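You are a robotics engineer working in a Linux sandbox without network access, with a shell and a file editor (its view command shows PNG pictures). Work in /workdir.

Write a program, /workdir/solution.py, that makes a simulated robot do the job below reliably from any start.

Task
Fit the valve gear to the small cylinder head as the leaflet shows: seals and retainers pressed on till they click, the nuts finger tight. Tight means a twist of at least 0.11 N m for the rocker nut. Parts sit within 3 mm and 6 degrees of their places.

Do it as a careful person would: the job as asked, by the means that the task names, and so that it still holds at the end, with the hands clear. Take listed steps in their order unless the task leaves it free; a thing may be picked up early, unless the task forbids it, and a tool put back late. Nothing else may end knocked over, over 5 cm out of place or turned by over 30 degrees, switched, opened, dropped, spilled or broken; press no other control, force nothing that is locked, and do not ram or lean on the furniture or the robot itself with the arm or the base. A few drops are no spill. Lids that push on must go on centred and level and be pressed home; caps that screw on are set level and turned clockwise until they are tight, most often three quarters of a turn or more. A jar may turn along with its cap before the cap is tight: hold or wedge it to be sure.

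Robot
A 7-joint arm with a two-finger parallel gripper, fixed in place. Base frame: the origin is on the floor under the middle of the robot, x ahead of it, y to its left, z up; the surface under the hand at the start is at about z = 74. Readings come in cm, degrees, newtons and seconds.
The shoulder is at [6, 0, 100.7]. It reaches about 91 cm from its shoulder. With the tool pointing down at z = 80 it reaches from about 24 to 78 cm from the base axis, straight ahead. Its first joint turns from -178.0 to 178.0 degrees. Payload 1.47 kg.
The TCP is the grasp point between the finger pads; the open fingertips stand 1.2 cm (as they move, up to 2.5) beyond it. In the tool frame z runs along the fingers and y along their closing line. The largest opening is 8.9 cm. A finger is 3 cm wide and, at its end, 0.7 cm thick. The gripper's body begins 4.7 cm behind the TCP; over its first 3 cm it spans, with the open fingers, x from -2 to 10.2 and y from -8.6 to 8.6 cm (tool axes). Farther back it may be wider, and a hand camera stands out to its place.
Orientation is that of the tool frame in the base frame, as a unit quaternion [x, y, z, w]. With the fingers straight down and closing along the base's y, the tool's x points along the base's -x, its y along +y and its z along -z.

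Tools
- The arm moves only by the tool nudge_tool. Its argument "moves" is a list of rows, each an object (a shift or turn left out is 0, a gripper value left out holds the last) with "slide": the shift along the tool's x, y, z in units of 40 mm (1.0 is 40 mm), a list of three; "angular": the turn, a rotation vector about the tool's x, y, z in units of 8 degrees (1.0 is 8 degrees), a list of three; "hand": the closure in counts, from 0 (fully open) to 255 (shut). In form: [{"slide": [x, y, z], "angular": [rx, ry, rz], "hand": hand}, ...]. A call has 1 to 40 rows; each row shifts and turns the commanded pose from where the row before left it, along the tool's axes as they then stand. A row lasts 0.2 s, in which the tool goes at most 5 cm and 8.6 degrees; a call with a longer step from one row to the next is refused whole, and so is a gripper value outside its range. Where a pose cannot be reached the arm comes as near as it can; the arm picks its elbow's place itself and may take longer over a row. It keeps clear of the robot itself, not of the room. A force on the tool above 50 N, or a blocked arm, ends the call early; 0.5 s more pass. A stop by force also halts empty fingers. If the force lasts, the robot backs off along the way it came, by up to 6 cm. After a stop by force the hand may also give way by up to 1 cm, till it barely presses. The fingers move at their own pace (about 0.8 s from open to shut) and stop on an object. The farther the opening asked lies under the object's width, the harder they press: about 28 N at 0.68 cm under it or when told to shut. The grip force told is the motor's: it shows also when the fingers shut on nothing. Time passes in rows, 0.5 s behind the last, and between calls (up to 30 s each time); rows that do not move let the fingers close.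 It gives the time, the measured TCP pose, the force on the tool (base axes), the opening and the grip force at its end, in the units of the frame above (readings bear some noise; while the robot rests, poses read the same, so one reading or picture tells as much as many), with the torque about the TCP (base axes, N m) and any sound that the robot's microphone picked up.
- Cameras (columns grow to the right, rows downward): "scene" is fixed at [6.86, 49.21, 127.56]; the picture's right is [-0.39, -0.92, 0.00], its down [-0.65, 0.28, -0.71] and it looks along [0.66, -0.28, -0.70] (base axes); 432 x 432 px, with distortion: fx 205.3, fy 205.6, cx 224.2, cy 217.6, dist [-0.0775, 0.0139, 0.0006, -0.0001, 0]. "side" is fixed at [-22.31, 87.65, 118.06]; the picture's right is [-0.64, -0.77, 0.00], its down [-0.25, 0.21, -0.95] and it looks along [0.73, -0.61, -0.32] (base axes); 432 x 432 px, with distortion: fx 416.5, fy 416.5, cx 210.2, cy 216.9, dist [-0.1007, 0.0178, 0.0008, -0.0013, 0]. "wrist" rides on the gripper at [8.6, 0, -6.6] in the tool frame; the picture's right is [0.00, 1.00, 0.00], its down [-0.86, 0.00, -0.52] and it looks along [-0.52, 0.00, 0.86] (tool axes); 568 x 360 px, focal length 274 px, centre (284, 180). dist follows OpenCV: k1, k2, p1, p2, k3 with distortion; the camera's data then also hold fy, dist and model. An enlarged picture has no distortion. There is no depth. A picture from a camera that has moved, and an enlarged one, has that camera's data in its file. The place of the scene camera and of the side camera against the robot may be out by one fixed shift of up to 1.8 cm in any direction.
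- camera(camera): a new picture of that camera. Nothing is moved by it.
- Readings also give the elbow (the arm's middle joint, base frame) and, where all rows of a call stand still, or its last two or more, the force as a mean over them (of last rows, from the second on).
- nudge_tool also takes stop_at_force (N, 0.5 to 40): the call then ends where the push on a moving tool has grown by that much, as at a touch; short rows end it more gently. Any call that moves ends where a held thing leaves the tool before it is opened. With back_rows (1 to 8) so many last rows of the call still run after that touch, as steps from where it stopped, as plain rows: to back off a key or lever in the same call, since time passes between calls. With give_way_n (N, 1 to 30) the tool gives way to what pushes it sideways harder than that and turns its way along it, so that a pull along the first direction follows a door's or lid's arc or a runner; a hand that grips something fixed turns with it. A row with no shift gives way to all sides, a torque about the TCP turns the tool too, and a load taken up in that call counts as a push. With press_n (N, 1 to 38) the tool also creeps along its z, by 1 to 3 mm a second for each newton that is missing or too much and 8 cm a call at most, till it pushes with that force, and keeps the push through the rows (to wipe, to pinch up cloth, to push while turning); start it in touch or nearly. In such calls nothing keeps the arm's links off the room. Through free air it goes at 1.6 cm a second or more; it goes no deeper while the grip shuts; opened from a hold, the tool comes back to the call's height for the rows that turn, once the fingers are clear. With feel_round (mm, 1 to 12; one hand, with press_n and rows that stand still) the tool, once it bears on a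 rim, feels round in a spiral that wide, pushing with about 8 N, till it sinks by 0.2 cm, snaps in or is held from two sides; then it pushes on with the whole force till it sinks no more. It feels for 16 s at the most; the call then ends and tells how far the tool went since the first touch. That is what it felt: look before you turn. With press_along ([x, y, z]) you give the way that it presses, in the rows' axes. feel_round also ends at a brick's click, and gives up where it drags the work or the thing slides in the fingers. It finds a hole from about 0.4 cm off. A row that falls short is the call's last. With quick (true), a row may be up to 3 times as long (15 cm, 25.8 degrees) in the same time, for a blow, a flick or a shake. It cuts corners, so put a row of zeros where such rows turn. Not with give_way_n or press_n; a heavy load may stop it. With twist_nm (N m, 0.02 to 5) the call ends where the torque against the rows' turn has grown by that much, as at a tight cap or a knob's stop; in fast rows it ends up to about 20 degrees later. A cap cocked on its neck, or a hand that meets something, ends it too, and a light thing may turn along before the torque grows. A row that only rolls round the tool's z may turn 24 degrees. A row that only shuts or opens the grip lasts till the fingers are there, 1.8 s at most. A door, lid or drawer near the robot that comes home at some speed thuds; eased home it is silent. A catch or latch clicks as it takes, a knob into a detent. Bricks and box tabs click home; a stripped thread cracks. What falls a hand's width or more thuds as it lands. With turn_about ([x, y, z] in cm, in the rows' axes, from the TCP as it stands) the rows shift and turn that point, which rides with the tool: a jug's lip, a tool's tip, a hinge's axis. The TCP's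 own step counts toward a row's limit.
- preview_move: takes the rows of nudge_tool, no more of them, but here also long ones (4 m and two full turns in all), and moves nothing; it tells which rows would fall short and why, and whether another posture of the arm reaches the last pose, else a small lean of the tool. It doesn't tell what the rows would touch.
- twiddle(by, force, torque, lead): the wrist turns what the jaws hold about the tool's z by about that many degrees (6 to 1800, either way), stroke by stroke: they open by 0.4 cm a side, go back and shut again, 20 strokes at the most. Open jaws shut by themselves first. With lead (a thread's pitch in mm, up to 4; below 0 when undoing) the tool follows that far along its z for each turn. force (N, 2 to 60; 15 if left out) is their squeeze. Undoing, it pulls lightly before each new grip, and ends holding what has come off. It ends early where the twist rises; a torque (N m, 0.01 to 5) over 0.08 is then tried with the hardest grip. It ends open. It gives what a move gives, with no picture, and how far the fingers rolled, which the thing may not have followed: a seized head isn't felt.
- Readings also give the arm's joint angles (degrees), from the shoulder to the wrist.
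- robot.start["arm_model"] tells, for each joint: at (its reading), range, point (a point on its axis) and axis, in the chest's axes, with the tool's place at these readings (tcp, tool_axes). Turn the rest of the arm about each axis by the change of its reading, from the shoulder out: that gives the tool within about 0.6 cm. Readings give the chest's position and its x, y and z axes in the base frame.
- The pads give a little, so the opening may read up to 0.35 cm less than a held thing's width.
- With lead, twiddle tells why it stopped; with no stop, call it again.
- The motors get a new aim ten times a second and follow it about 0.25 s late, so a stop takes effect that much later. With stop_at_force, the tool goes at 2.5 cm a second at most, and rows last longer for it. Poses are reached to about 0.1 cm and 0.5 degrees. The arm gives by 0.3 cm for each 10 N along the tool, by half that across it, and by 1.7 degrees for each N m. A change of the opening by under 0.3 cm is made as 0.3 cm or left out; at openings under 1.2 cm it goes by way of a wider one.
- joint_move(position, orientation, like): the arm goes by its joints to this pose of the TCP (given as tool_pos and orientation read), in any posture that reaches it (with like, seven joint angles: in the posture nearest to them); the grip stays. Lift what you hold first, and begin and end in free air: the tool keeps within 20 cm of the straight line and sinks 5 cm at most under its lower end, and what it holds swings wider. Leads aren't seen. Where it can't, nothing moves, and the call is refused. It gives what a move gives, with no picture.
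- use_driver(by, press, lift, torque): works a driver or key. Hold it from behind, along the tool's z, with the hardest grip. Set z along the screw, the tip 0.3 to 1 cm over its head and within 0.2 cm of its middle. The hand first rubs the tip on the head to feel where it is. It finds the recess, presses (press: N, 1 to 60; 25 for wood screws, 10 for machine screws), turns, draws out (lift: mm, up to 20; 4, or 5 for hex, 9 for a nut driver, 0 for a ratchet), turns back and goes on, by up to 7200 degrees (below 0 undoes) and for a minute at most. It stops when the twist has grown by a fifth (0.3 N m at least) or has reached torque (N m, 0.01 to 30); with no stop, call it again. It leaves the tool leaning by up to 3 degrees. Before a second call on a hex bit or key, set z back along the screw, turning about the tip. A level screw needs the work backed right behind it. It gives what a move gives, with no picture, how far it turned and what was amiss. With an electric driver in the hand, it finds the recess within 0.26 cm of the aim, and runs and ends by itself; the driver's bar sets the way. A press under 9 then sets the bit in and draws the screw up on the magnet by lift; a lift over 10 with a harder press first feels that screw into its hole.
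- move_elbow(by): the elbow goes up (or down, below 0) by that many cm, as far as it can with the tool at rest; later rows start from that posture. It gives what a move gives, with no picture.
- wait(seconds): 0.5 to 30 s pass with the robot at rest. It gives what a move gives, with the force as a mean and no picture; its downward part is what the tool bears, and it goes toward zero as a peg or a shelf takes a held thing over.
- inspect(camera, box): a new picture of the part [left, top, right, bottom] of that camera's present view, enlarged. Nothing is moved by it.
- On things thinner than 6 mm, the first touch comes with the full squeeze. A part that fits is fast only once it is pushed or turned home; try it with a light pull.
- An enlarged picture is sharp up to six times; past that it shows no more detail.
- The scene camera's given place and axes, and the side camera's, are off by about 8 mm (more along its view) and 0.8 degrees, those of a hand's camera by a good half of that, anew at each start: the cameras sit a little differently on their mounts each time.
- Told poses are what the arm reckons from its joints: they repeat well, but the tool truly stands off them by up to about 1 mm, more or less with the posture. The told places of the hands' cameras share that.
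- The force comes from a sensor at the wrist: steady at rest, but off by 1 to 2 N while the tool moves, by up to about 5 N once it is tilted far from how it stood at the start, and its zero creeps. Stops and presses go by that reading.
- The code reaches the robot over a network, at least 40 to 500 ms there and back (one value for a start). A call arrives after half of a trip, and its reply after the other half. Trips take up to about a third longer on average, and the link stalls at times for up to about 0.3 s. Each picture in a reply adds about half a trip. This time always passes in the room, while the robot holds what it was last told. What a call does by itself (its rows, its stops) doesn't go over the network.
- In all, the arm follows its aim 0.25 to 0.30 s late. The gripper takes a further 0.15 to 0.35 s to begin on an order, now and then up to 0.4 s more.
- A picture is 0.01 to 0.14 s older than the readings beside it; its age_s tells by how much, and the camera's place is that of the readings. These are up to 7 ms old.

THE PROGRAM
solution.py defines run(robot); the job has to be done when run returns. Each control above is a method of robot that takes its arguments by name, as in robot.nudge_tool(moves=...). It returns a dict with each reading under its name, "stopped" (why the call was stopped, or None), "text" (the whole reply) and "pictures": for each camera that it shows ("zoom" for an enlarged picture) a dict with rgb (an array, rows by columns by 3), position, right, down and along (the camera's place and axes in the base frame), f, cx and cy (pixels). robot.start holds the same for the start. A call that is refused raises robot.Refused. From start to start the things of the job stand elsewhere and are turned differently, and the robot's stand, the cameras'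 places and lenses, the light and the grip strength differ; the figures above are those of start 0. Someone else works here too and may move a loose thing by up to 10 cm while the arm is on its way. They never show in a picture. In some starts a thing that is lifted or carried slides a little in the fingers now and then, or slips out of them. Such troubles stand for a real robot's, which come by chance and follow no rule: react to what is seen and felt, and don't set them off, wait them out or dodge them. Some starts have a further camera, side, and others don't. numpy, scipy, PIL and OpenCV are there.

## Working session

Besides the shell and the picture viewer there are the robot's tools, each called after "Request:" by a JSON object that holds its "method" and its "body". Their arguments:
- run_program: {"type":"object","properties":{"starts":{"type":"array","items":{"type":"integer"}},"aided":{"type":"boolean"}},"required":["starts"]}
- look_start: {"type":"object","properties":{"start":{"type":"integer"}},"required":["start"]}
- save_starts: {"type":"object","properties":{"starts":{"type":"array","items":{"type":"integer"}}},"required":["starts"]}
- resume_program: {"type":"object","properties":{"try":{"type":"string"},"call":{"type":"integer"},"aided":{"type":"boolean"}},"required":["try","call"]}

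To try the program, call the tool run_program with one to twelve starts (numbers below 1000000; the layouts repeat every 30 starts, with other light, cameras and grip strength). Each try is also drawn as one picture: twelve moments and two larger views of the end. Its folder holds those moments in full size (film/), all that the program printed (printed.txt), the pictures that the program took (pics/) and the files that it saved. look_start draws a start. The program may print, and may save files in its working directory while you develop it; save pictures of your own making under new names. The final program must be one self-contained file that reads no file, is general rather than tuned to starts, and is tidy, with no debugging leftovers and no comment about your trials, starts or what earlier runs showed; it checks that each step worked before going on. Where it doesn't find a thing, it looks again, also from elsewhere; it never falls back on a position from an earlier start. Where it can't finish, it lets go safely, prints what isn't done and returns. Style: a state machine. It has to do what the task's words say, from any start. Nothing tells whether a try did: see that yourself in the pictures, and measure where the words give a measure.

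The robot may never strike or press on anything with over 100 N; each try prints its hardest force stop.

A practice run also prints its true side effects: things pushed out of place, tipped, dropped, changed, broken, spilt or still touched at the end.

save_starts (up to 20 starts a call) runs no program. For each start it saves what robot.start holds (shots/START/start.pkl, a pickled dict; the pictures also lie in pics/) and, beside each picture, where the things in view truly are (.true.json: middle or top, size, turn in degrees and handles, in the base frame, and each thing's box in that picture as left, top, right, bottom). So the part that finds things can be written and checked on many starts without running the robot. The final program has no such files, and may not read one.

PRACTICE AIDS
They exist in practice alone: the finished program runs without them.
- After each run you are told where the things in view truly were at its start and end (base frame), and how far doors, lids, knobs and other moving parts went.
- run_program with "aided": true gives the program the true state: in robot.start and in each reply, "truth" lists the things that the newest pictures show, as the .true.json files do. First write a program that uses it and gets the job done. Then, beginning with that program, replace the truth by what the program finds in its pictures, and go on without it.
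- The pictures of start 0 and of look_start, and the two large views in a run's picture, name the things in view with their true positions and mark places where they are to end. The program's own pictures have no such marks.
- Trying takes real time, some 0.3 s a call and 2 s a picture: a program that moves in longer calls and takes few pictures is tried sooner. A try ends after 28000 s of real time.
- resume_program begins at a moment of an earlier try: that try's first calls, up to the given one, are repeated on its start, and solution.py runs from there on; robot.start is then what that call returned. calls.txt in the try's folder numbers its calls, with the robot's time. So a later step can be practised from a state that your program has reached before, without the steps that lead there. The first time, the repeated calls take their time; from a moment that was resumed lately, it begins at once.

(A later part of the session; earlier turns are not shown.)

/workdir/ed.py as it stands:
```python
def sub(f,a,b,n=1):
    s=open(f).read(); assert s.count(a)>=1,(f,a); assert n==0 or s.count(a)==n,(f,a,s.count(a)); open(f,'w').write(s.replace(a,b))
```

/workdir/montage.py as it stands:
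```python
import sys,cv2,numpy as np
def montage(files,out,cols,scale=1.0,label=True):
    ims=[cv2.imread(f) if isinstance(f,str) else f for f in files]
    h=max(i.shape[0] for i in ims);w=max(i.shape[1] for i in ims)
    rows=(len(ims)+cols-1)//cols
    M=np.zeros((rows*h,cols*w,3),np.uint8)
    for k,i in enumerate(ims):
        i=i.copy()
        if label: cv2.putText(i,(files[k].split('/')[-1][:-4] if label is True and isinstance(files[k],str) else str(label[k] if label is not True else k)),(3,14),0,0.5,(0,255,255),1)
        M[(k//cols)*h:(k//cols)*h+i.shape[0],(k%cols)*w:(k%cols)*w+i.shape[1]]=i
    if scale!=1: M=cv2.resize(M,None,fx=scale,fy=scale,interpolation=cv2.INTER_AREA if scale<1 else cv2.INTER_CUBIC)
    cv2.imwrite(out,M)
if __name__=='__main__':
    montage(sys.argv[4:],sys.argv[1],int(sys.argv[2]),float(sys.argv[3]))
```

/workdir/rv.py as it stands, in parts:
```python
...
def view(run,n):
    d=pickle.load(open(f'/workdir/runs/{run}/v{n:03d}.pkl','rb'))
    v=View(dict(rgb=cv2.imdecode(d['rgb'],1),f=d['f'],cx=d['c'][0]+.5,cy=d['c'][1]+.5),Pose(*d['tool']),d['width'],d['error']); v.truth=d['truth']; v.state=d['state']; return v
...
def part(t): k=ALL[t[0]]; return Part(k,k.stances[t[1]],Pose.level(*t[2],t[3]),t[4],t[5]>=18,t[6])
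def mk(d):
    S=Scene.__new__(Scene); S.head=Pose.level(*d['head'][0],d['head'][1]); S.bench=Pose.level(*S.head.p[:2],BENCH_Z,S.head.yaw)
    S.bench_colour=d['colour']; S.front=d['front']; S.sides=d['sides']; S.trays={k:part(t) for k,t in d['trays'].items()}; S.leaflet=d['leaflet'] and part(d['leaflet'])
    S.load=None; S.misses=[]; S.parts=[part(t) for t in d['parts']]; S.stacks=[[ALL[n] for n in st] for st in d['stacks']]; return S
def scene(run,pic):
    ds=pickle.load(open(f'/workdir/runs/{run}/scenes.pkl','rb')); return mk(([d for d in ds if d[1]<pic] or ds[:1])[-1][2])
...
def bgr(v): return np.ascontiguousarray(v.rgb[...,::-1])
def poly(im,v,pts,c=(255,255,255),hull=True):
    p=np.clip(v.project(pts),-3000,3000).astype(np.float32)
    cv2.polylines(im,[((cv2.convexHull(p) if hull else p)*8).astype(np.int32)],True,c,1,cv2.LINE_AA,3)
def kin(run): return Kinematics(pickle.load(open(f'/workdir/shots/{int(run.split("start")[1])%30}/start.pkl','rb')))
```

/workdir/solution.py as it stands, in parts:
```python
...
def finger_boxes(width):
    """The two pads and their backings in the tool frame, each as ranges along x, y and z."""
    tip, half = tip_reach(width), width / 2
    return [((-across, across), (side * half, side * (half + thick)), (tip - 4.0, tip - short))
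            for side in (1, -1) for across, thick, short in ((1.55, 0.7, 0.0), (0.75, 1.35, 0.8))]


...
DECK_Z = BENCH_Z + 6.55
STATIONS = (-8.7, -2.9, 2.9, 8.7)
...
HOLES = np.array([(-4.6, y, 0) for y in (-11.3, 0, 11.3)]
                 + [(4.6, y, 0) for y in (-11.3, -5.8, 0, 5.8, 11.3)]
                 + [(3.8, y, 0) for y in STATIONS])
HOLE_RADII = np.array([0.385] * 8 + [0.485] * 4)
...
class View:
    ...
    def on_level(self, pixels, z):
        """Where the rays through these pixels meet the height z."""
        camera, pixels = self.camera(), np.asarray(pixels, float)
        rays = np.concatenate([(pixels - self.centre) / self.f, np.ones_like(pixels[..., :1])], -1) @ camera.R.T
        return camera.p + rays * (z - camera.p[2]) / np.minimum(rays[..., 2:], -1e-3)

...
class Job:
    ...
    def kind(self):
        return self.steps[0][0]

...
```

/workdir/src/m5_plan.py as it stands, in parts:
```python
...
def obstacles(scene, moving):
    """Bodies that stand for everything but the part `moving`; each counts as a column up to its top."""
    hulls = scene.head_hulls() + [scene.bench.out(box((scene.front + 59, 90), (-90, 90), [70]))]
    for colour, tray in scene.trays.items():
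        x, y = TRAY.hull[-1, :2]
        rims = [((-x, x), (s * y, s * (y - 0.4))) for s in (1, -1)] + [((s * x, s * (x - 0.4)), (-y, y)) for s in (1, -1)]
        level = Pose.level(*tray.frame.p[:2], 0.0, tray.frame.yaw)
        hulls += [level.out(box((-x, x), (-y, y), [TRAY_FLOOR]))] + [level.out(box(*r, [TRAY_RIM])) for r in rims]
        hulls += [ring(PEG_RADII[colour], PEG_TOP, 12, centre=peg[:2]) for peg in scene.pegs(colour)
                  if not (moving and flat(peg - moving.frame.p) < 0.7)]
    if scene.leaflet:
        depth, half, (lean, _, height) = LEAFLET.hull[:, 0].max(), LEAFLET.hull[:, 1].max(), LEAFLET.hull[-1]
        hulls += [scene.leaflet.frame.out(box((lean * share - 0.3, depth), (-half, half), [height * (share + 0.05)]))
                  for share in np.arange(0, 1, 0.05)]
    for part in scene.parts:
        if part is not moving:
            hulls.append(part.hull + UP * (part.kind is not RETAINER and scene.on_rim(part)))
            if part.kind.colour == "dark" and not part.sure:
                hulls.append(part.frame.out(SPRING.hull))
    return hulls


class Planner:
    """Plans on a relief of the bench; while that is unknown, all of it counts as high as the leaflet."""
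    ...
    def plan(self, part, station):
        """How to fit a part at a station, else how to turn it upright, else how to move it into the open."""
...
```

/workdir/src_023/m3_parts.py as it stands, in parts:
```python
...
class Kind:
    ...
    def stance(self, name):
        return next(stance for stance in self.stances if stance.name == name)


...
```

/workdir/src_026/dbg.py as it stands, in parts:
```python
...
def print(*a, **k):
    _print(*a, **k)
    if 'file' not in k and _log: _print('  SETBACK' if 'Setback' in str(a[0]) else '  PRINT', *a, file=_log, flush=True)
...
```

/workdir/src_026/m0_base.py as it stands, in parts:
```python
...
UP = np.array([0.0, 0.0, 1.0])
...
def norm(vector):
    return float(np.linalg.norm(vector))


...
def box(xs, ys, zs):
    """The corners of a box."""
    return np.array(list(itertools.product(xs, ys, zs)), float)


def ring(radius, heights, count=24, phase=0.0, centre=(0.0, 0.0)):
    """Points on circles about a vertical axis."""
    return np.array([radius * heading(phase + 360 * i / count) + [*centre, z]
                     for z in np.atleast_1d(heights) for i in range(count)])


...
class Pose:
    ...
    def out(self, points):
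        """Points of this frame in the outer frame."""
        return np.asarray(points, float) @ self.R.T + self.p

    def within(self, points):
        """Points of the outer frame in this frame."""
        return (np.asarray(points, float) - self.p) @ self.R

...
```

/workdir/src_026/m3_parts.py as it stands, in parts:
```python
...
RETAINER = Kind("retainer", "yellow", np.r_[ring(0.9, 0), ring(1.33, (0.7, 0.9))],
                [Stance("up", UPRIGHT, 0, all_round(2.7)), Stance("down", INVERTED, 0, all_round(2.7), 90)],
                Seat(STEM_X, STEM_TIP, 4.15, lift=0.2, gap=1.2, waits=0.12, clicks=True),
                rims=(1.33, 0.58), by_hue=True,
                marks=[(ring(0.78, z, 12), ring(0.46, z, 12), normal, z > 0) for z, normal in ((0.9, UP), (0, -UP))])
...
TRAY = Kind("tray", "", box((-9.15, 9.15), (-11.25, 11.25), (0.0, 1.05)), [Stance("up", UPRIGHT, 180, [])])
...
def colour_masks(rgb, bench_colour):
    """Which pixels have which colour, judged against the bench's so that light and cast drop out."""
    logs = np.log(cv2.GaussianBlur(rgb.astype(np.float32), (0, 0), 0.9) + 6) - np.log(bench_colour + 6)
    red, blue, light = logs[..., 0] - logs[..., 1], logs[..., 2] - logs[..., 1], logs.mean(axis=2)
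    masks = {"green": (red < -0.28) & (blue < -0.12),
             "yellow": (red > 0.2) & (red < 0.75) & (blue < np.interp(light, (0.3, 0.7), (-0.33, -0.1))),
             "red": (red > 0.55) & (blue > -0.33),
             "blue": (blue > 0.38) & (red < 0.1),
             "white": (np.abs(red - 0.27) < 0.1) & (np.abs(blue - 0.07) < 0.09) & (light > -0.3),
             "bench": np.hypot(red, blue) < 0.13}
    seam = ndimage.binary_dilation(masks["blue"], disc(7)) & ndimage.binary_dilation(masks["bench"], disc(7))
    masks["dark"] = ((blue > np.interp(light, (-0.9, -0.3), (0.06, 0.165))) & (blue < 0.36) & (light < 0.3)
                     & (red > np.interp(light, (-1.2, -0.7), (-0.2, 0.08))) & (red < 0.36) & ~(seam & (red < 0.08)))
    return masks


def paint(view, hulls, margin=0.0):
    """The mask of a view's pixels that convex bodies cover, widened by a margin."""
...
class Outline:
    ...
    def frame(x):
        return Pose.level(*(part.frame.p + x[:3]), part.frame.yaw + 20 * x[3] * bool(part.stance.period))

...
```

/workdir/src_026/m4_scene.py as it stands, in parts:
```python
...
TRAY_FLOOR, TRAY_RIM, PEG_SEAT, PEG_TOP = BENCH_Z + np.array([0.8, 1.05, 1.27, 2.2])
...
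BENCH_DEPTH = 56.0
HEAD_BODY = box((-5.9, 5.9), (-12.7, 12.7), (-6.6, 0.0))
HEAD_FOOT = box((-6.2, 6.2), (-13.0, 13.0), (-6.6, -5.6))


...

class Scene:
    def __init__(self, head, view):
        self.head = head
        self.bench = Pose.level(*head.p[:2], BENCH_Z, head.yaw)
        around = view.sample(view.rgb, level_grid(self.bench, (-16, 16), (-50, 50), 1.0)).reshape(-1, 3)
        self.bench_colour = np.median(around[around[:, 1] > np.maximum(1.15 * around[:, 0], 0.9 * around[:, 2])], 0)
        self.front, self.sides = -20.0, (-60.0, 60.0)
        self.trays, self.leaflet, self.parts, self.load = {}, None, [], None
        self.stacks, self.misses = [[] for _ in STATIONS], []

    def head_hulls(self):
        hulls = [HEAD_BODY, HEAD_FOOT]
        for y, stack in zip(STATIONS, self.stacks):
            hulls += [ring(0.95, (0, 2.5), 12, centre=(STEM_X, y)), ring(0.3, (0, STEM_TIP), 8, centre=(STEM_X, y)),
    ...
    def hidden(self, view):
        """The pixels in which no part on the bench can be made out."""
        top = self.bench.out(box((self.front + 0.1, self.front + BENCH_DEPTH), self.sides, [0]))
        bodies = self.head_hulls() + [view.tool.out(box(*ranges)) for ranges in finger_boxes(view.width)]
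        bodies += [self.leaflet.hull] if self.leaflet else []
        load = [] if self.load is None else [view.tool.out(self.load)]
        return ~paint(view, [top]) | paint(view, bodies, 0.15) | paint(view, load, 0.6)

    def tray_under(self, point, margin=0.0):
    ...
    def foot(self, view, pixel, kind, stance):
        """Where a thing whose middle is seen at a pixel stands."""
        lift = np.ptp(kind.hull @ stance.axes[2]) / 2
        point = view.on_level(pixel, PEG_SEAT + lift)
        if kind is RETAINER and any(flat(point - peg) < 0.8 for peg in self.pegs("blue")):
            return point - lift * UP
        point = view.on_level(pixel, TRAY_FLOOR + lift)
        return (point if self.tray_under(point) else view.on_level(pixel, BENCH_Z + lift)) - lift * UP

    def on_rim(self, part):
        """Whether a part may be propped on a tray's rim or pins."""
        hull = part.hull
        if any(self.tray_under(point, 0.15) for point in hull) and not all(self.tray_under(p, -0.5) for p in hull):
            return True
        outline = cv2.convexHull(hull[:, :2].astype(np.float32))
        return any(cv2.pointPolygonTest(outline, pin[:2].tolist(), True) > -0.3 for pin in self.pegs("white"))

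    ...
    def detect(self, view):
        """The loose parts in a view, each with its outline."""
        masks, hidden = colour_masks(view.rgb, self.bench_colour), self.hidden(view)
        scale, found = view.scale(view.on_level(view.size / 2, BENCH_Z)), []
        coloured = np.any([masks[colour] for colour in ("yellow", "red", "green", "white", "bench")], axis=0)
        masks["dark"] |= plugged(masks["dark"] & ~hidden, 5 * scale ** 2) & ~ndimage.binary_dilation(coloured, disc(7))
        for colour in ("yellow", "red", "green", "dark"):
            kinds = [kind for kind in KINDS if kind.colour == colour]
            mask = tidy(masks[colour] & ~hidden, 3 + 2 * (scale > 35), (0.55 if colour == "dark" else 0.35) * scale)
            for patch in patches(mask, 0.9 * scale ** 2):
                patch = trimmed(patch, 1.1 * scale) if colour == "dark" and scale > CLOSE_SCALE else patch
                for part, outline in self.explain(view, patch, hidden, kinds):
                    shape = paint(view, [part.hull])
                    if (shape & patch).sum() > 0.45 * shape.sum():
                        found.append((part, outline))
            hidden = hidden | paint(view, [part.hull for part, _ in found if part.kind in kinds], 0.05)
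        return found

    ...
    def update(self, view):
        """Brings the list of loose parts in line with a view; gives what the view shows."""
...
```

View /workdir/v/dk0.png

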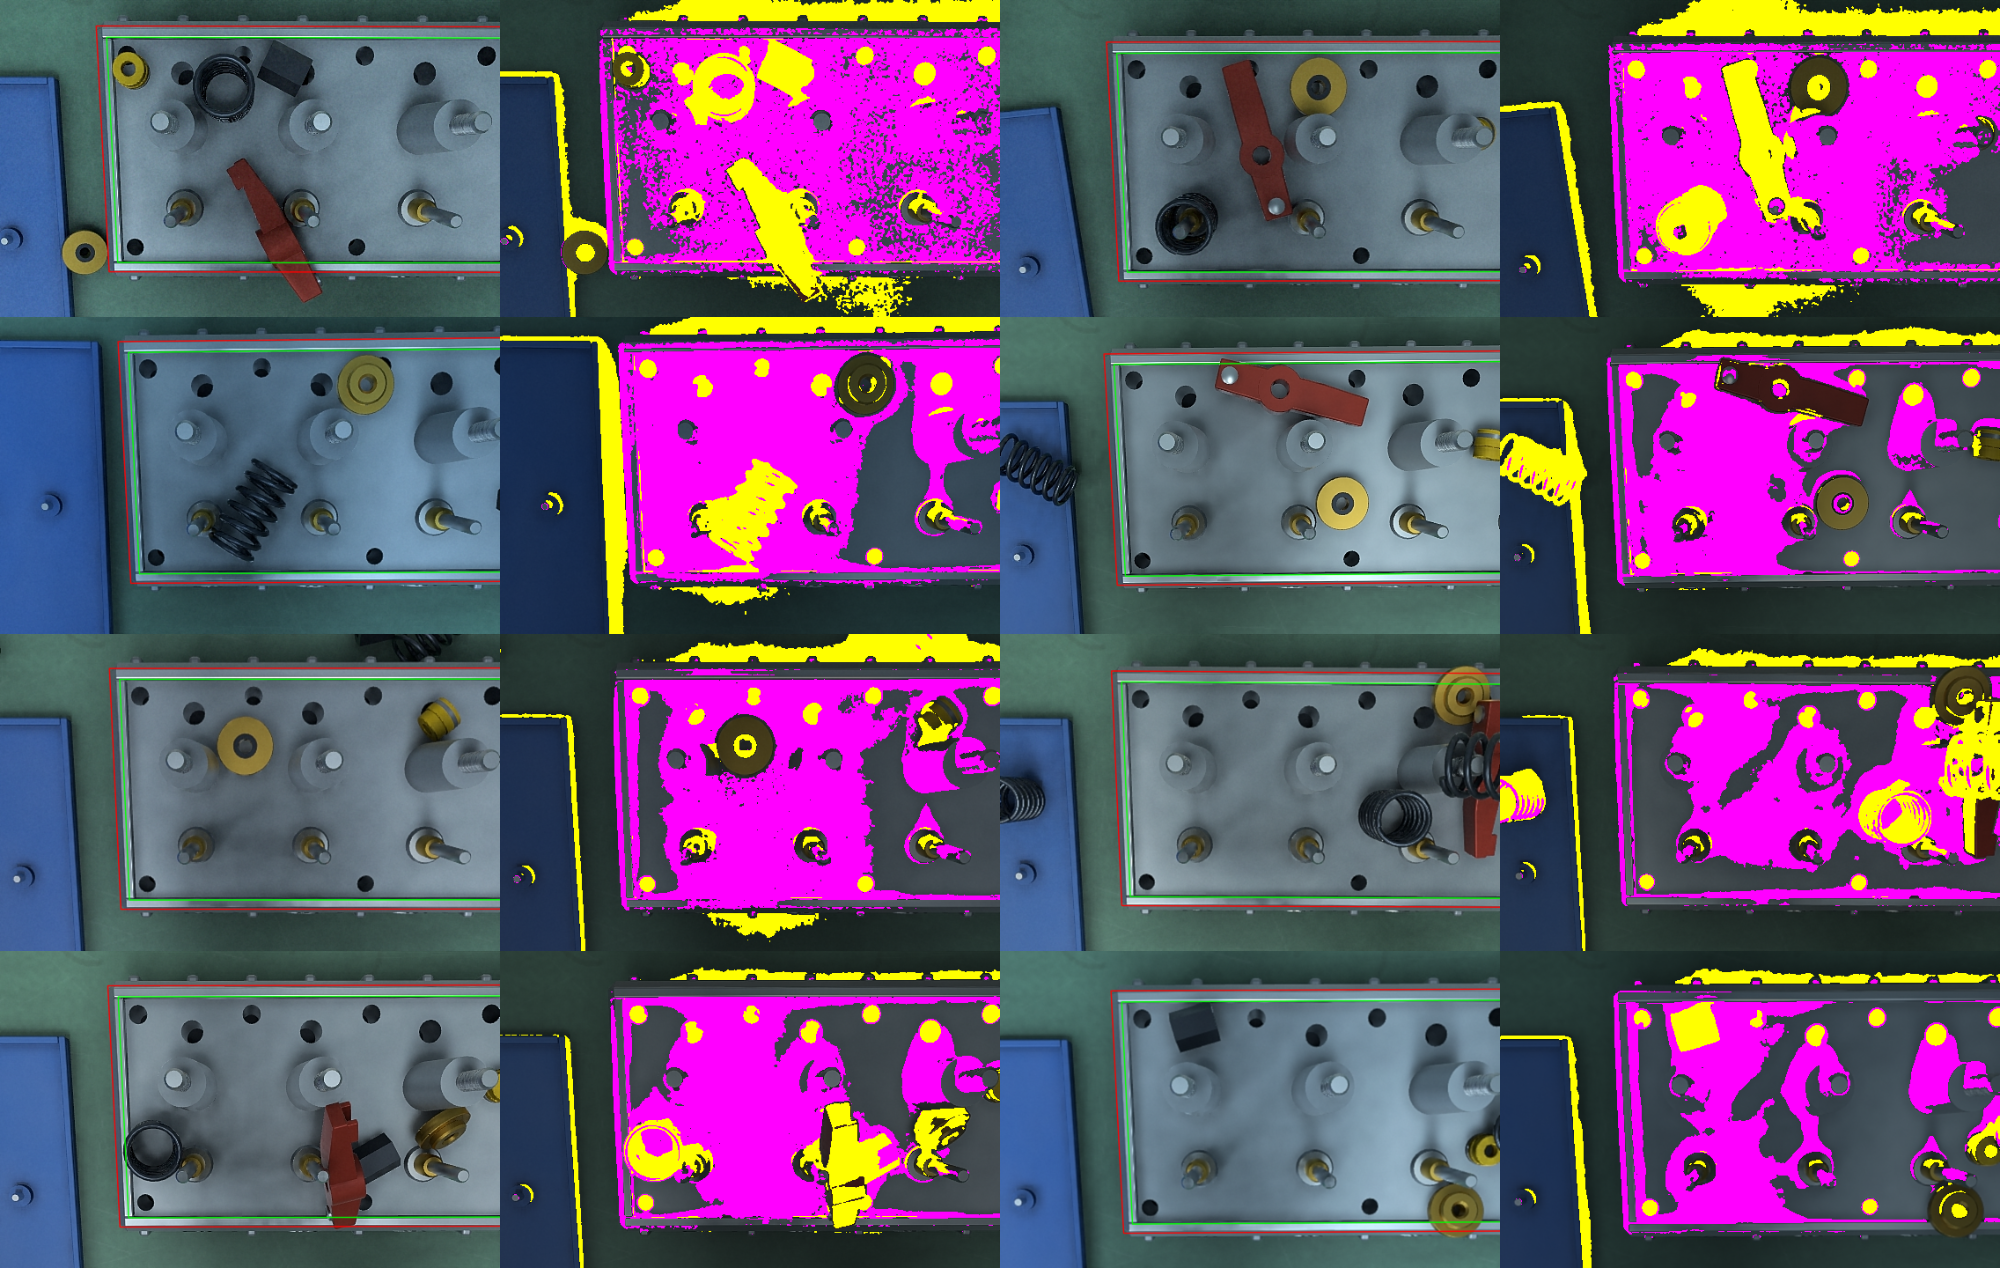

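```bash
cd /workdir; export OMP_NUM_THREADS=1 OPENBLAS_NUM_THREADS=1; rm -rf src_028; cp -r src src_028; cat ed.py; cat > /tmp/e1.py <<'E'
from ed import sub
sub('src/m0_base.py','''def ring(radius''','''def rim(x, y, wall, z):
    """The tops of the four walls round a rectangle of these half sizes."""
    return [box(*ranges, [z]) for s in (1, -1)
            for ranges in (((-x, x), (s * y, s * (y - wall))), ((s * x, s * (x - wall)), (-y, y)))]


def ring(radius''')
sub('src/m3_parts.py','''             "bench": np.hypot(red, blue) < 0.13}''','''             "bench": np.hypot(red, blue) < 0.13,
             "black": light < -0.5}''')
sub('src/m4_scene.py','''HEAD_BODY = box((-5.9, 5.9), (-12.7, 12.7), (-6.6, 0.0))
HEAD_FOOT = box((-6.2, 6.2), (-13.0, 13.0), (-6.6, -5.6))
''','''DECK = box((-5.9, 5.9), (-12.7, 12.7), (0.0, 0.6))
CASTING = [box((-5.9, 5.9), (-12.7, 12.7), (-6.6, 0.0)), box((-6.2, 6.2), (-13.0, 13.0), (-6.6, -5.6)),
           *rim(5.9, 12.7, 0.6, 0.6)]
''')
sub('src/m4_scene.py','''class Scene:
    def __init__''','''class Scene:
    """The things on the bench. While a part is `missing`, loose parts are looked for on the head's deck too."""

    def __init__''')
sub('src/m4_scene.py','''        self.stacks, self.misses = [[] for _ in STATIONS], []

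    def head_hulls(self):
        hulls = [HEAD_BODY, HEAD_FOOT]
''','''        self.stacks, self.misses, self.missing = [[] for _ in STATIONS], [], False

    def posts(self):
        """The valves and studs with what has been fitted to them."""
        hulls = []
''')
sub('src/m4_scene.py','''        """The pixels in which no part on the bench can be made out."""
        top = self.bench.out(box((self.front + 0.1, self.front + BENCH_DEPTH), self.sides, [0]))
        bodies = self.head_hulls() + [view.tool.out(box(*ranges)) for ranges in finger_boxes(view.width)]
        bodies += [self.leaflet.hull] if self.leaflet else []
        load = [] if self.load is None else [view.tool.out(self.load)]
        return ~paint(view, [top]) | paint(view, bodies, 0.15) | paint(view, load, 0.6)
''','''        """The pixels in which no loose part can be made out."""
        top = self.bench.out(box((self.front + 0.1, self.front + BENCH_DEPTH), self.sides, [0]))
        head = paint(view, map(self.head.out, CASTING), 0.15)
        bodies = self.posts() + [view.tool.out(box(*ranges)) for ranges in finger_boxes(view.width)]
        bodies += [self.leaflet.hull] if self.leaflet else []
        load = [] if self.load is None else [view.tool.out(self.load)]
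        if self.missing:
            head &= ~paint(view, [self.head.out(DECK)], 0.2)
        return ~paint(view, [top]) | head | paint(view, bodies, 0.15) | paint(view, load, 0.6)

    def on_deck(self, point):
        return point[2] > DECK_Z - 1 and (np.abs(self.head.within(point))[:2] < DECK[-1, :2]).all()
''')
sub('src/m4_scene.py','''        point = view.on_level(pixel, PEG_SEAT + lift)
        if kind is RETAINER''','''        point = view.on_level(pixel, DECK_Z + lift)
        if self.missing and self.on_deck(point):
            return point - lift * UP
        point = view.on_level(pixel, PEG_SEAT + lift)
        if kind is RETAINER''')
sub('src/m4_scene.py','''        """Whether a part may be propped on a tray's rim or pins."""
        hull = part.hull
''','''        """Whether a part may be propped on a tray's rim or pins, or on what stands on the deck."""
        hull = part.hull
        if self.on_deck(part.frame.p):
            return True
''')
sub('src/m4_scene.py','''        coloured = np.any(''','''        if self.missing:
            holes = [self.head.out(hole + ring(radius, 0, 12)) for hole, radius in zip(HOLES, HOLE_RADII)]
            masks["dark"] &= ~paint(view, [self.head.out(DECK)], 0.2) | masks["black"] & ~paint(view, holes, 0.1)
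        coloured = np.any(''')
sub('src/m5_plan.py','''    hulls = scene.head_hulls() + [scene.bench.out(box((scene.front + 59, 90), (-90, 90), [70]))]
    for colour, tray in scene.trays.items():
        x, y = TRAY.hull[-1, :2]
        rims = [((-x, x), (s * y, s * (y - 0.4))) for s in (1, -1)] + [((s * x, s * (x - 0.4)), (-y, y)) for s in (1, -1)]
        level = Pose.level(*tray.frame.p[:2], 0.0, tray.frame.yaw)
        hulls += [level.out(box((-x, x), (-y, y), [TRAY_FLOOR]))] + [level.out(box(*r, [TRAY_RIM])) for r in rims]
''','''    wall = scene.bench.out(box((scene.front + 59, 90), (-90, 90), [70]))
    hulls = [wall, *map(scene.head.out, CASTING), *scene.posts()]
    for colour, tray in scene.trays.items():
        x, y = TRAY.hull[-1, :2]
        level = Pose.level(*tray.frame.p[:2], 0.0, tray.frame.yaw)
        hulls += map(level.out, [box((-x, x), (-y, y), [TRAY_FLOOR]), *rim(x, y, 0.4, TRAY_RIM)])
''')
sub('rv.py','S.load=None; S.misses=[];','S.load=None; S.misses=[]; S.missing=False;')
E
PYTHONPATH=. python3 /tmp/e1.py; grep -n head_hulls *.py src/*.py | grep -v solution.py
cat > t_dk2.py <<'E'
from rv import *
ims=[]
for s in map(int,sys.argv[1:]):
    run=f'028_start{s}'; ns=sorted(int(f[-7:-4]) for f in glob.glob(f'runs/{run}/v*.pkl'))[-5:]
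    S=scene(run,999); S.missing=True; S.parts=[]; K=kin(run)
    for n in ns[:2]:
        v=view(run,n); f=S.update(v); im=bgr(v)
        for p,o in f:
            poly(im,v,p.hull,(0,255,255))
        ims.append(im)
    for p in S.parts:
        if S.on_deck(p.frame.p):
            tr=min(v.truth,key=lambda t: np.linalg.norm(np.array(t.get('middle',t.get('top')))-p.middle))
            pl=Planner(K,S,p).plan(p,0)
            print(s,p.kind.name,p.stance.name,S.head.within(p.middle).round(1),f'mf{p.misfit:.2f}','| true',tr['name'],(np.array(tr.get('middle',tr.get('top')))-p.middle).round(1),'plan',pl and (pl.grasp.tilt,pl.release is not None))
rows=[np.hstack([cv2.resize(i,(500,317)) for i in ims[k:k+4]]) for k in range(0,len(ims),4)]
cv2.imwrite('v/dk0.png',np.vstack(rows))
E
python3 t_dk2.py 95 96 101 102 104 107 109 111
```

```text
def sub(f,a,b,n=1):
    s=open(f).read(); assert s.count(a)>=1,(f,a); assert n==0 or s.count(a)==n,(f,a,s.count(a)); open(f,'w').write(s.replace(a,b))Traceback (most recent call last):
  File "/workdir/t_dk2.py", line 13, in <module>
    tr=min(v.truth,key=lambda t: np.linalg.norm(np.array(t.get('middle',t.get('top')))-p.middle))
  File "/workdir/t_dk2.py", line 13, in <lambda>
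    tr=min(v.truth,key=lambda t: np.linalg.norm(np.array(t.get('middle',t.get('top')))-p.middle))
                                                ~~~~~~~~~~~~~~~~~~~~~~~~~~~~~~~~~~~~~~^~~~~~~~~
TypeError: unsupported operand type(s) for -: 'NoneType' and 'float'
```

View /workdir/v/dk0.png

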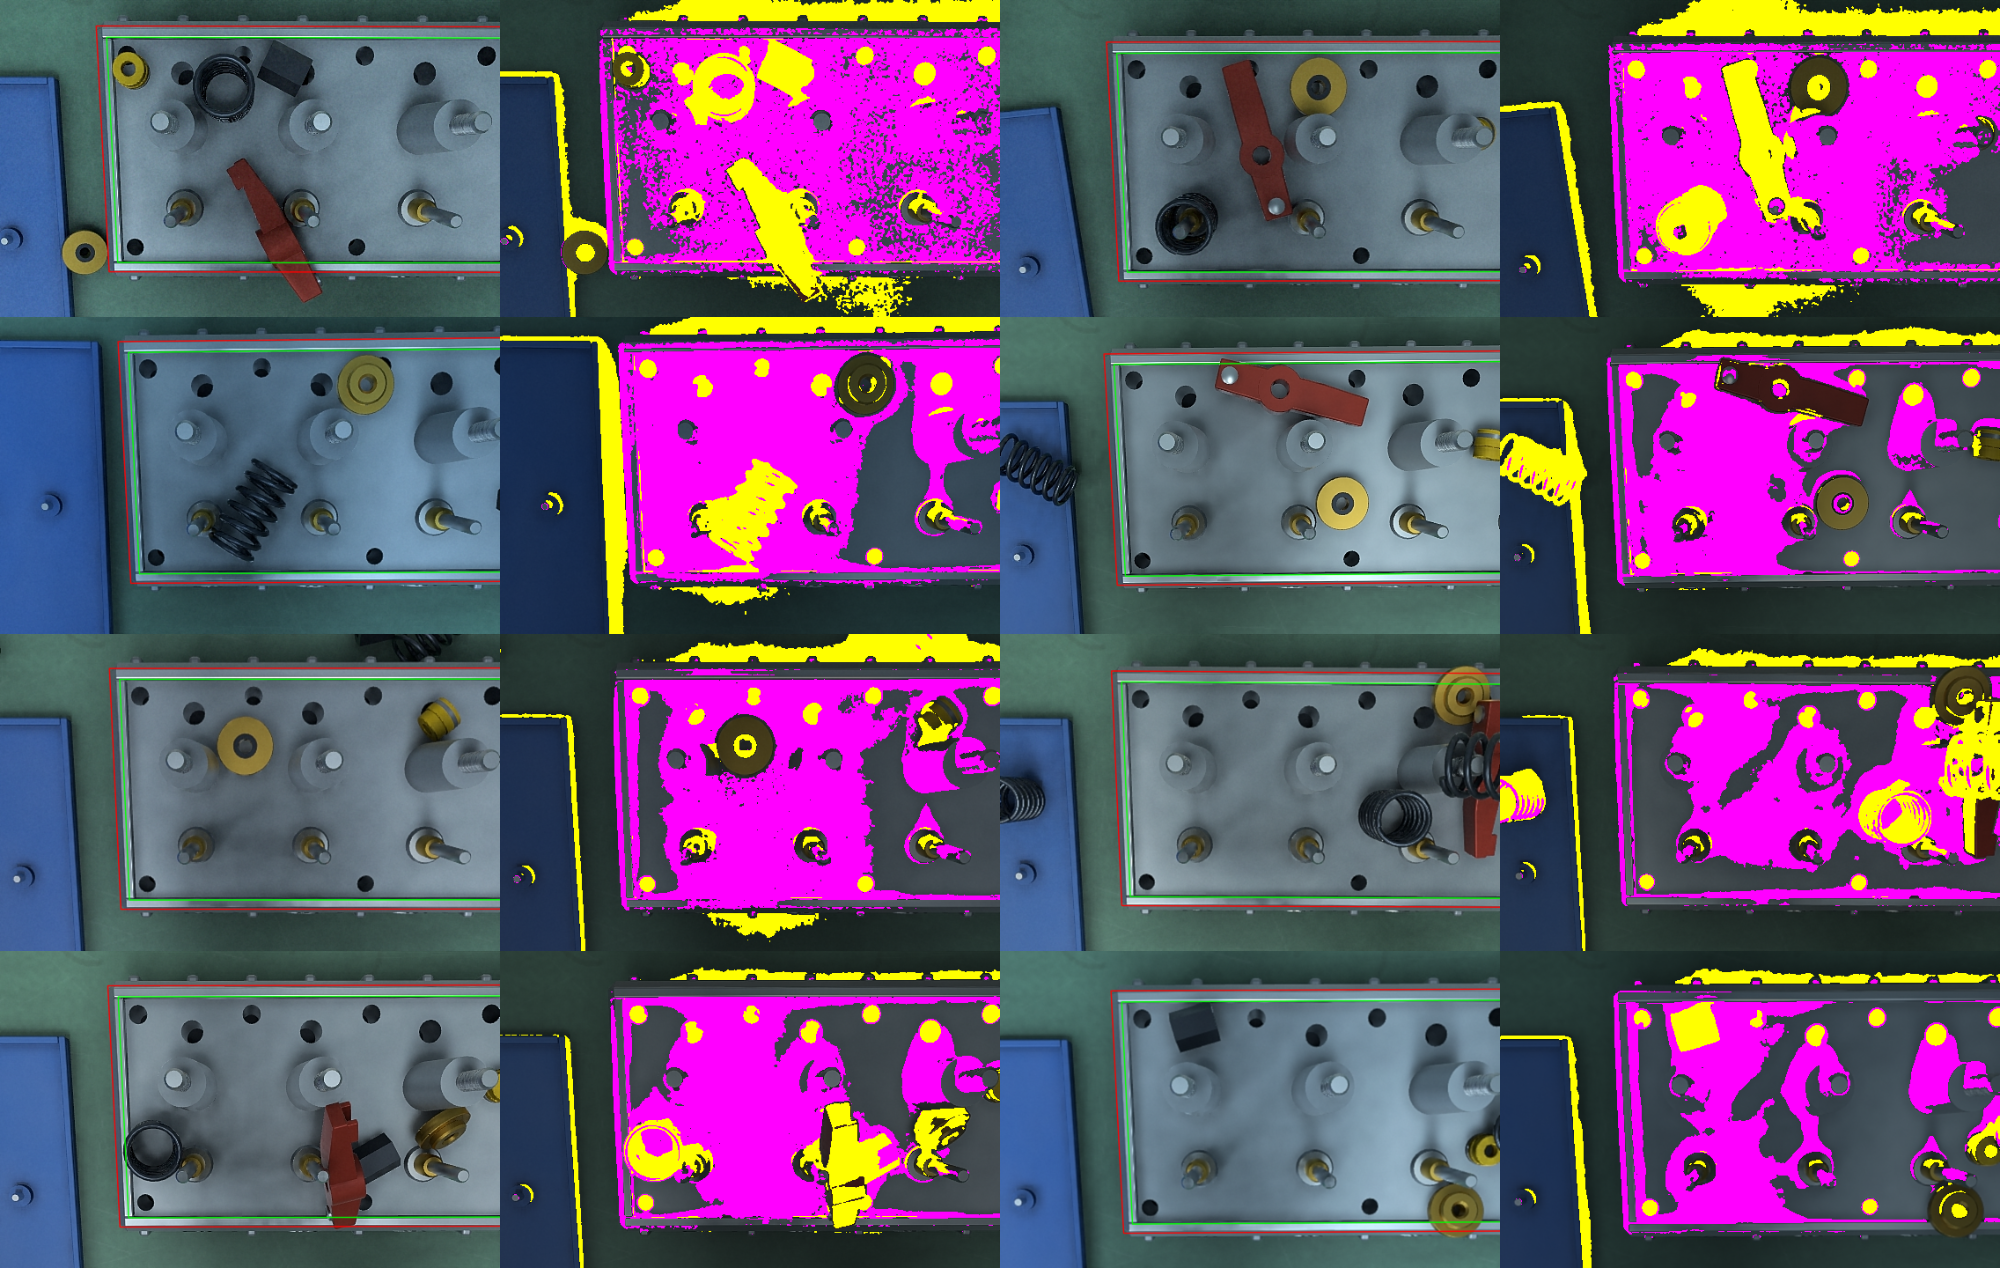

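```bash
cd /workdir; export OMP_NUM_THREADS=1 OPENBLAS_NUM_THREADS=1; python3 - <<'E'
from rv import *
print(view('028_start95',29).truth[:2])
E
```

```text
[{'name': 'checking spring', 'centre': [57.8, 11.6, 82.8], 'size': [2.6, 2.6, 4.4], 'yaw': 119.0, 'tilt': 0, 'foot_top_z': [80.6, 85.0]}, {'name': 'rocker arm', 'centre': [44.0, -44.1, 74.8], 'size': [2.2, 7.5, 1.6], 'yaw': -174.0, 'tilt': 0, 'foot_top_z': [74.0, 75.6]}]
```

```bash
cd /workdir; export OMP_NUM_THREADS=1 OPENBLAS_NUM_THREADS=1; sed -i "s/t.get('middle',t.get('top'))/t['centre']/; s/tr.get('middle',tr.get('top'))/tr['centre']/" t_dk2.py; python3 t_dk2.py 95 96 101 102 104 107 109 111
```

```text
95 yellow seal up [ 3.9 11.1  0.7] mf0.02 | true stem seal [-0.  -0.1  0.1] plan (0, True)
95 rocker arm side [-4.2  4.   1. ] mf0.04 | true rocker arm [ 0.7  0.3 -0. ] plan (0, True)
95 spring side [3.4 5.7 1.3] mf0.22 | true checking spring [-0.5  0.9  1. ] plan None
96 yellow seal side [ 1.5 -4.9  0.7] mf0.11 | true stem seal [-0.1 -0.1  0.3] plan None
96 retainer up [3.7 2.5 0.4] mf0.01 | true rocker arm [-3.9  0.2  0.4] plan None
96 rocker arm up [0.6 5.3 0.8] mf0.04 | true rocker arm [0.2 0.5 0. ] plan None
96 spring up [-2.4  8.6  2.2] mf0.17 | true checking spring [-0.3 -0.   0. ] plan (0, True)
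101 nut up [-1.7 -6.9  1. ] mf0.04 | true rocker nut [-0.1  0.   0. ] plan None
101 retainer down [3.8 0.9 0.4] mf0.03 | true checking spring [-5.9  5.4  0.9] plan None
101 spring side [-2.1  6.3  1.3] mf0.07 | true checking spring [ 0.  -0.   0.1] plan None
102 yellow seal side [ 1.3 -6.8  0.8] mf0.02 | true stem seal [-0.   0.   0.1] plan None
102 retainer up [-1.6  0.7  0.5] mf0.01 | true rocker arm [2.  5.6 0.4] plan None
102 rocker arm up [4.  4.  0.8] mf0.03 | true rocker arm [ 0.4 -0.6  0. ] plan None
104 yellow seal side [ 3.4 -3.   0.8] mf0.05 | true stem seal [ 0.1 -0.   0.1] plan None
104 retainer up [2.2 6.2 0.4] mf0.01 | true stem seal [ 7.4 -5.7  0.4] plan None
107 rocker arm side [ 1.4 -5.9  1.1] mf0.03 | true rocker arm [-0.7  0.   0.3] plan None
107 retainer down [ 4.8 -4.6  0.5] mf0.05 | true rocker arm [-4.1 -1.2  0.9] plan None
107 rocker arm up [ 0.6 -8.9  0.8] mf0.01 | true rocker arm [0.1 3.  0.5] plan None
107 spring up [-1.  -1.   2.2] mf0.19 | true checking spring [-0.  -0.1  0.1] plan None
109 yellow seal up [ 1.2 -6.3  0.7] mf0.01 | true stem seal [0.1 0.  0.1] plan None
109 retainer down [-0.7 -3.3  0.4] mf0.14 | true rocker nut [-3.2  1.   0.4] plan None
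109 rocker arm up [-1.3  1.7  0.8] mf0.14 | true rocker nut [ 0.7 -2.1  0.1] plan None
109 spring up [-1.7 10.2  2.2] mf0.12 | true checking spring [-0.1  0.2  0.3] plan (10, True)
109 nut side [-2.3 -0.4  0.8] mf0.13 | true rocker nut [-0.   0.1  0.1] plan None
111 spring up [-0.6 -7.2  2.2] mf0.37 | true checking spring [-0.1  0.2  1.2] plan None
111 yellow seal down [-1.7 -5.4  0.7] mf0.10 | true stem seal [ 0.  -0.1  0.1] plan None
111 retainer down [-4.8 -4.2  0.4] mf0.03 | true stem seal [ 3.1 -1.3  0.3] plan None
111 nut side [4.1 8.7 0.8] mf0.07 | true stem seal [ -5.8 -14.2  -0. ] plan (0, True)
```

View /workdir/v/dk0.png

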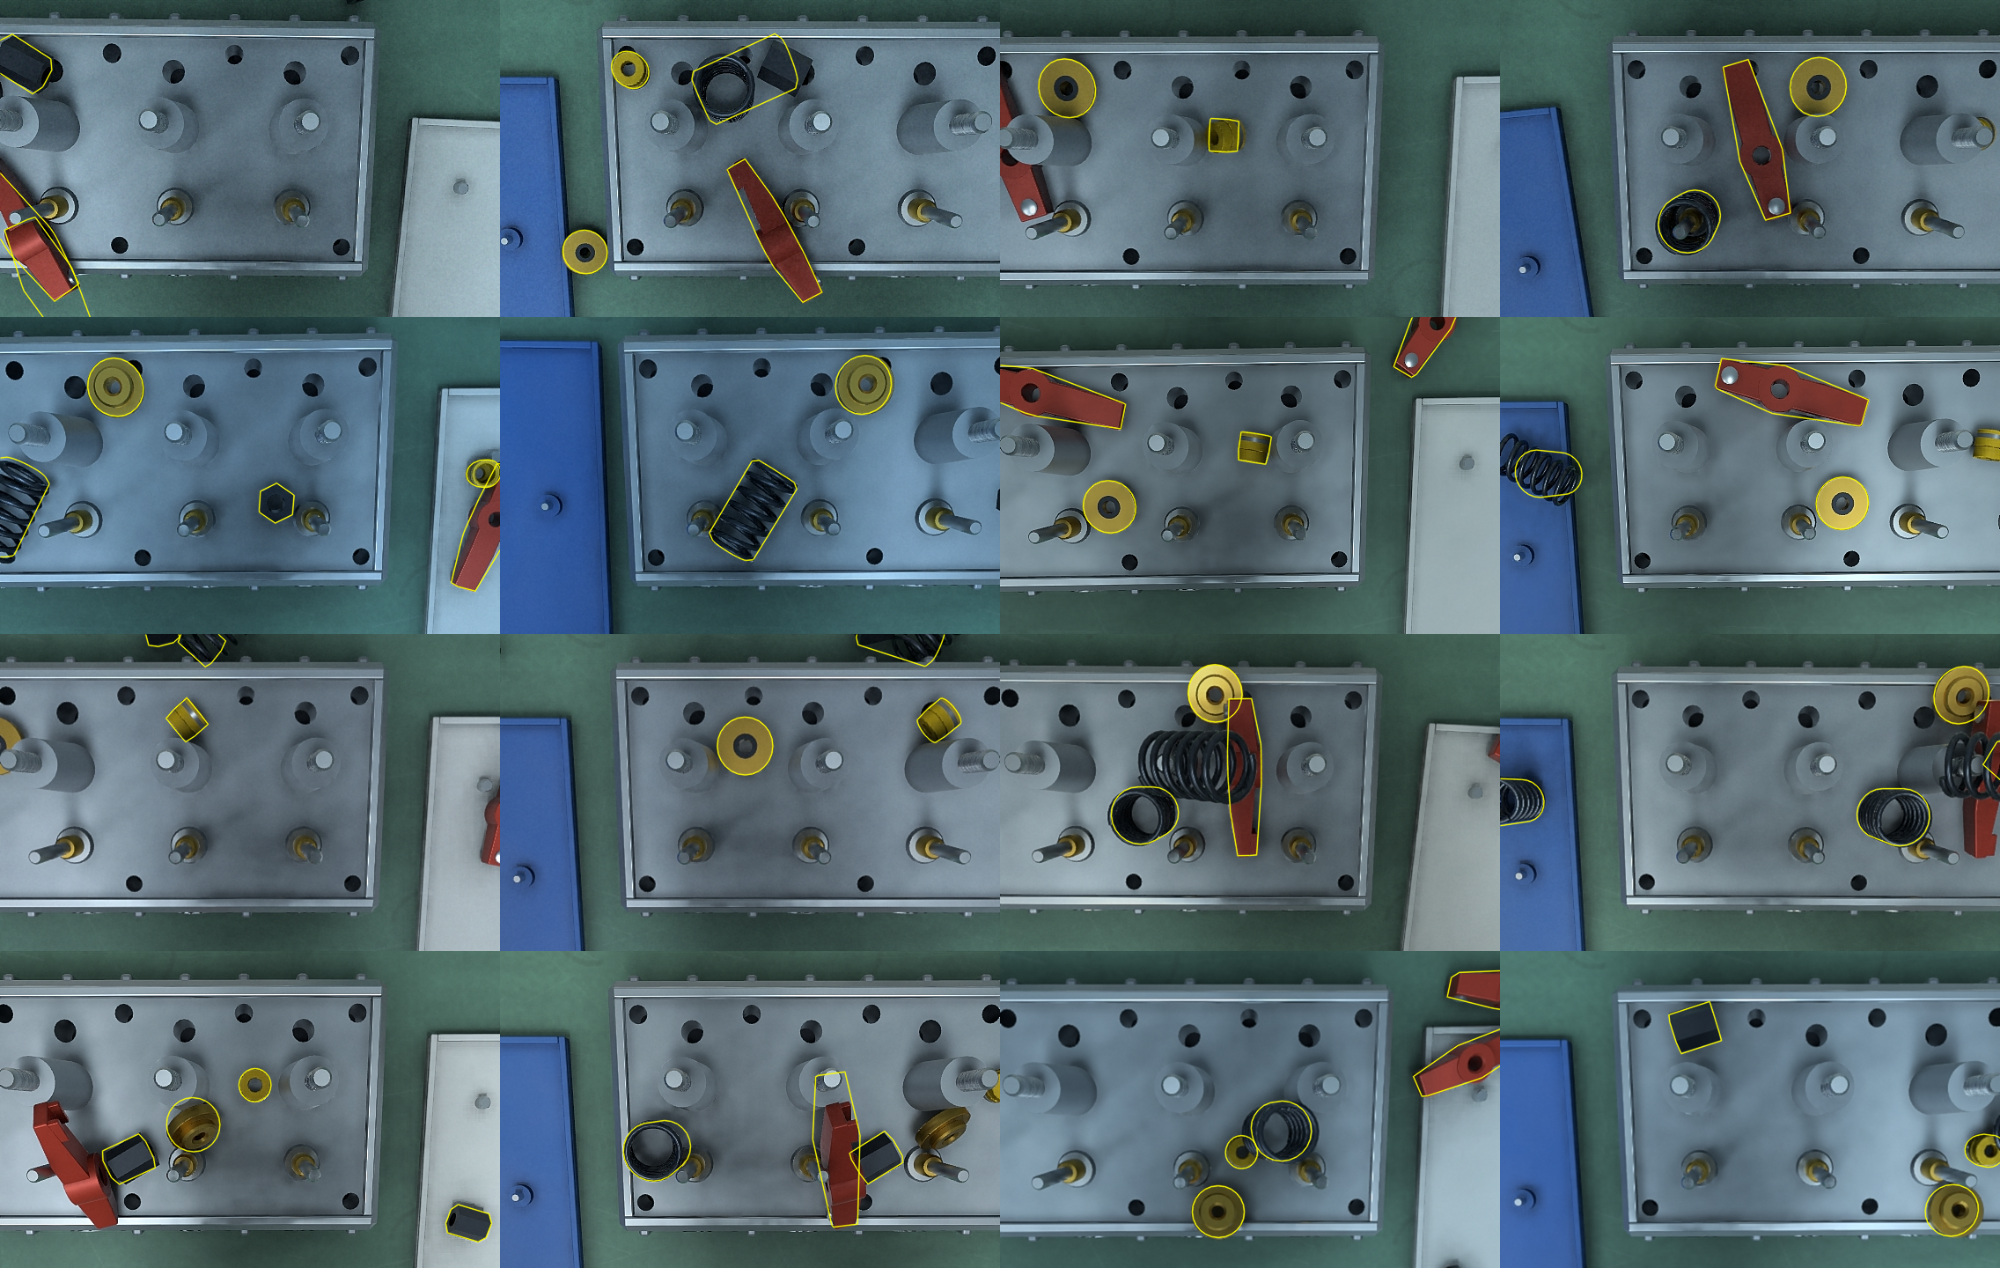

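```bash
cd /workdir; export OMP_NUM_THREADS=1 OPENBLAS_NUM_THREADS=1; cat t_slips.py; python3 t_slips.py 2>&1 | tail -60
```

```text
import sys,re,glob,collections
rows=[]
for d in sorted(glob.glob('runs/02[1-9]_*')+glob.glob('runs/03*')):
    try: lines=open(d+'/log.txt').read().split('\n')
    except: continue
    plan=None; n=0; out=[]; state=''; part=''; lifted=None
    for i,l in enumerate(lines):
        if l.startswith('== '): state=l.split()[1]
        if l.startswith('    part '): part=l.split(' at')[0].strip()[5:]
        if l.startswith('    plan '): plan=l.split()[1]
        if state=='pick' and "'hand': 0.0" in l:
            n+=1; t0=float(re.search(r' t([\d.]+) ',l).group(1)); rows.append([d,part,plan,0]); done=False
        m=re.search(r' t([\d.]+) .* w0\.0 ',l)
        if m and rows and rows[-1][0]==d and not done and "'hand'" not in l and state in('pick','bring','set_down','thread'):
            done=True; rows[-1][3]=1; out.append(f"#{n} {part} {plan} {state} +{float(m.group(1))-t0:.0f}s")
    print(d[5:],n,'picks;',' | '.join(out))
c=collections.Counter((r[2]!='tilt0',r[3]) for r in rows); print(c)
021_start0 4 picks; 
022_start0 32 picks; 
022_start13 18 picks; 
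022_start2 4 picks; 
022_start8 17 picks; 
023_start32 11 picks; #11 spring/up tilt0 pick +1s
023_start33 40 picks; 
023_start37 31 picks; 
023_start38 31 picks; 
023_start39 42 picks; 
023_start40 47 picks; #8 spring/up tilt0 bring +3s | #15 retainer/up tilt0 pick +1s | #19 retainer/up tilt0 bring +3s | #39 nut/side tilt0 pick +2s
023_start43 43 picks; #24 rocker arm/up tilt0 pick +2s
023_start46 44 picks; 
023_start53 33 picks; #22 rocker arm/up tilt0 set_down +17s
023_start57 23 picks; #19 rocker arm/up tilt0 pick +2s
023_start58 25 picks; 
023_start59 42 picks; 
024_start1 0 picks; 
024_start11 0 picks; 
024_start12 0 picks; 
024_start17 0 picks; 
024_start18 0 picks; 
024_start20 0 picks; 
024_start22 0 picks; 
024_start24 0 picks; 
024_start26 0 picks; 
024_start5 0 picks; 
024_start6 0 picks; 
025_start1 6 picks; #2 rocker arm/up tilt20 pick +1s | #3 rocker arm/up tilt50 pick +1s | #5 nut/side tilt20 pick +1s
025_start10 4 picks; #2 nut/side tilt20 set_down +9s
025_start13 4 picks; 
025_start20 3 picks; 
025_start25 4 picks; 
025_start3 4 picks; 
026_start61 29 picks; 
026_start62 29 picks; 
026_start63 34 picks; #11 retainer/up tilt0 bring +3s | #15 rocker arm/up tilt0 bring +4s
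026_start64 34 picks; 
026_start68 32 picks; 
026_start69 30 picks; 
026_start70 32 picks; 
026_start73 33 picks; 
026_start80 33 picks; 
026_start85 32 picks; 
026_start87 38 picks; 
026_start88 29 picks; 
028_start101 5 picks; 
028_start102 5 picks; 
028_start104 4 picks; 
028_start107 4 picks; 
028_start109 5 picks; 
028_start111 5 picks; 
028_start95 5 picks; 
028_start96 5 picks; 
Counter({(False, 0): 665, (True, 0): 256, (False, 1): 10, (True, 1): 4})
```

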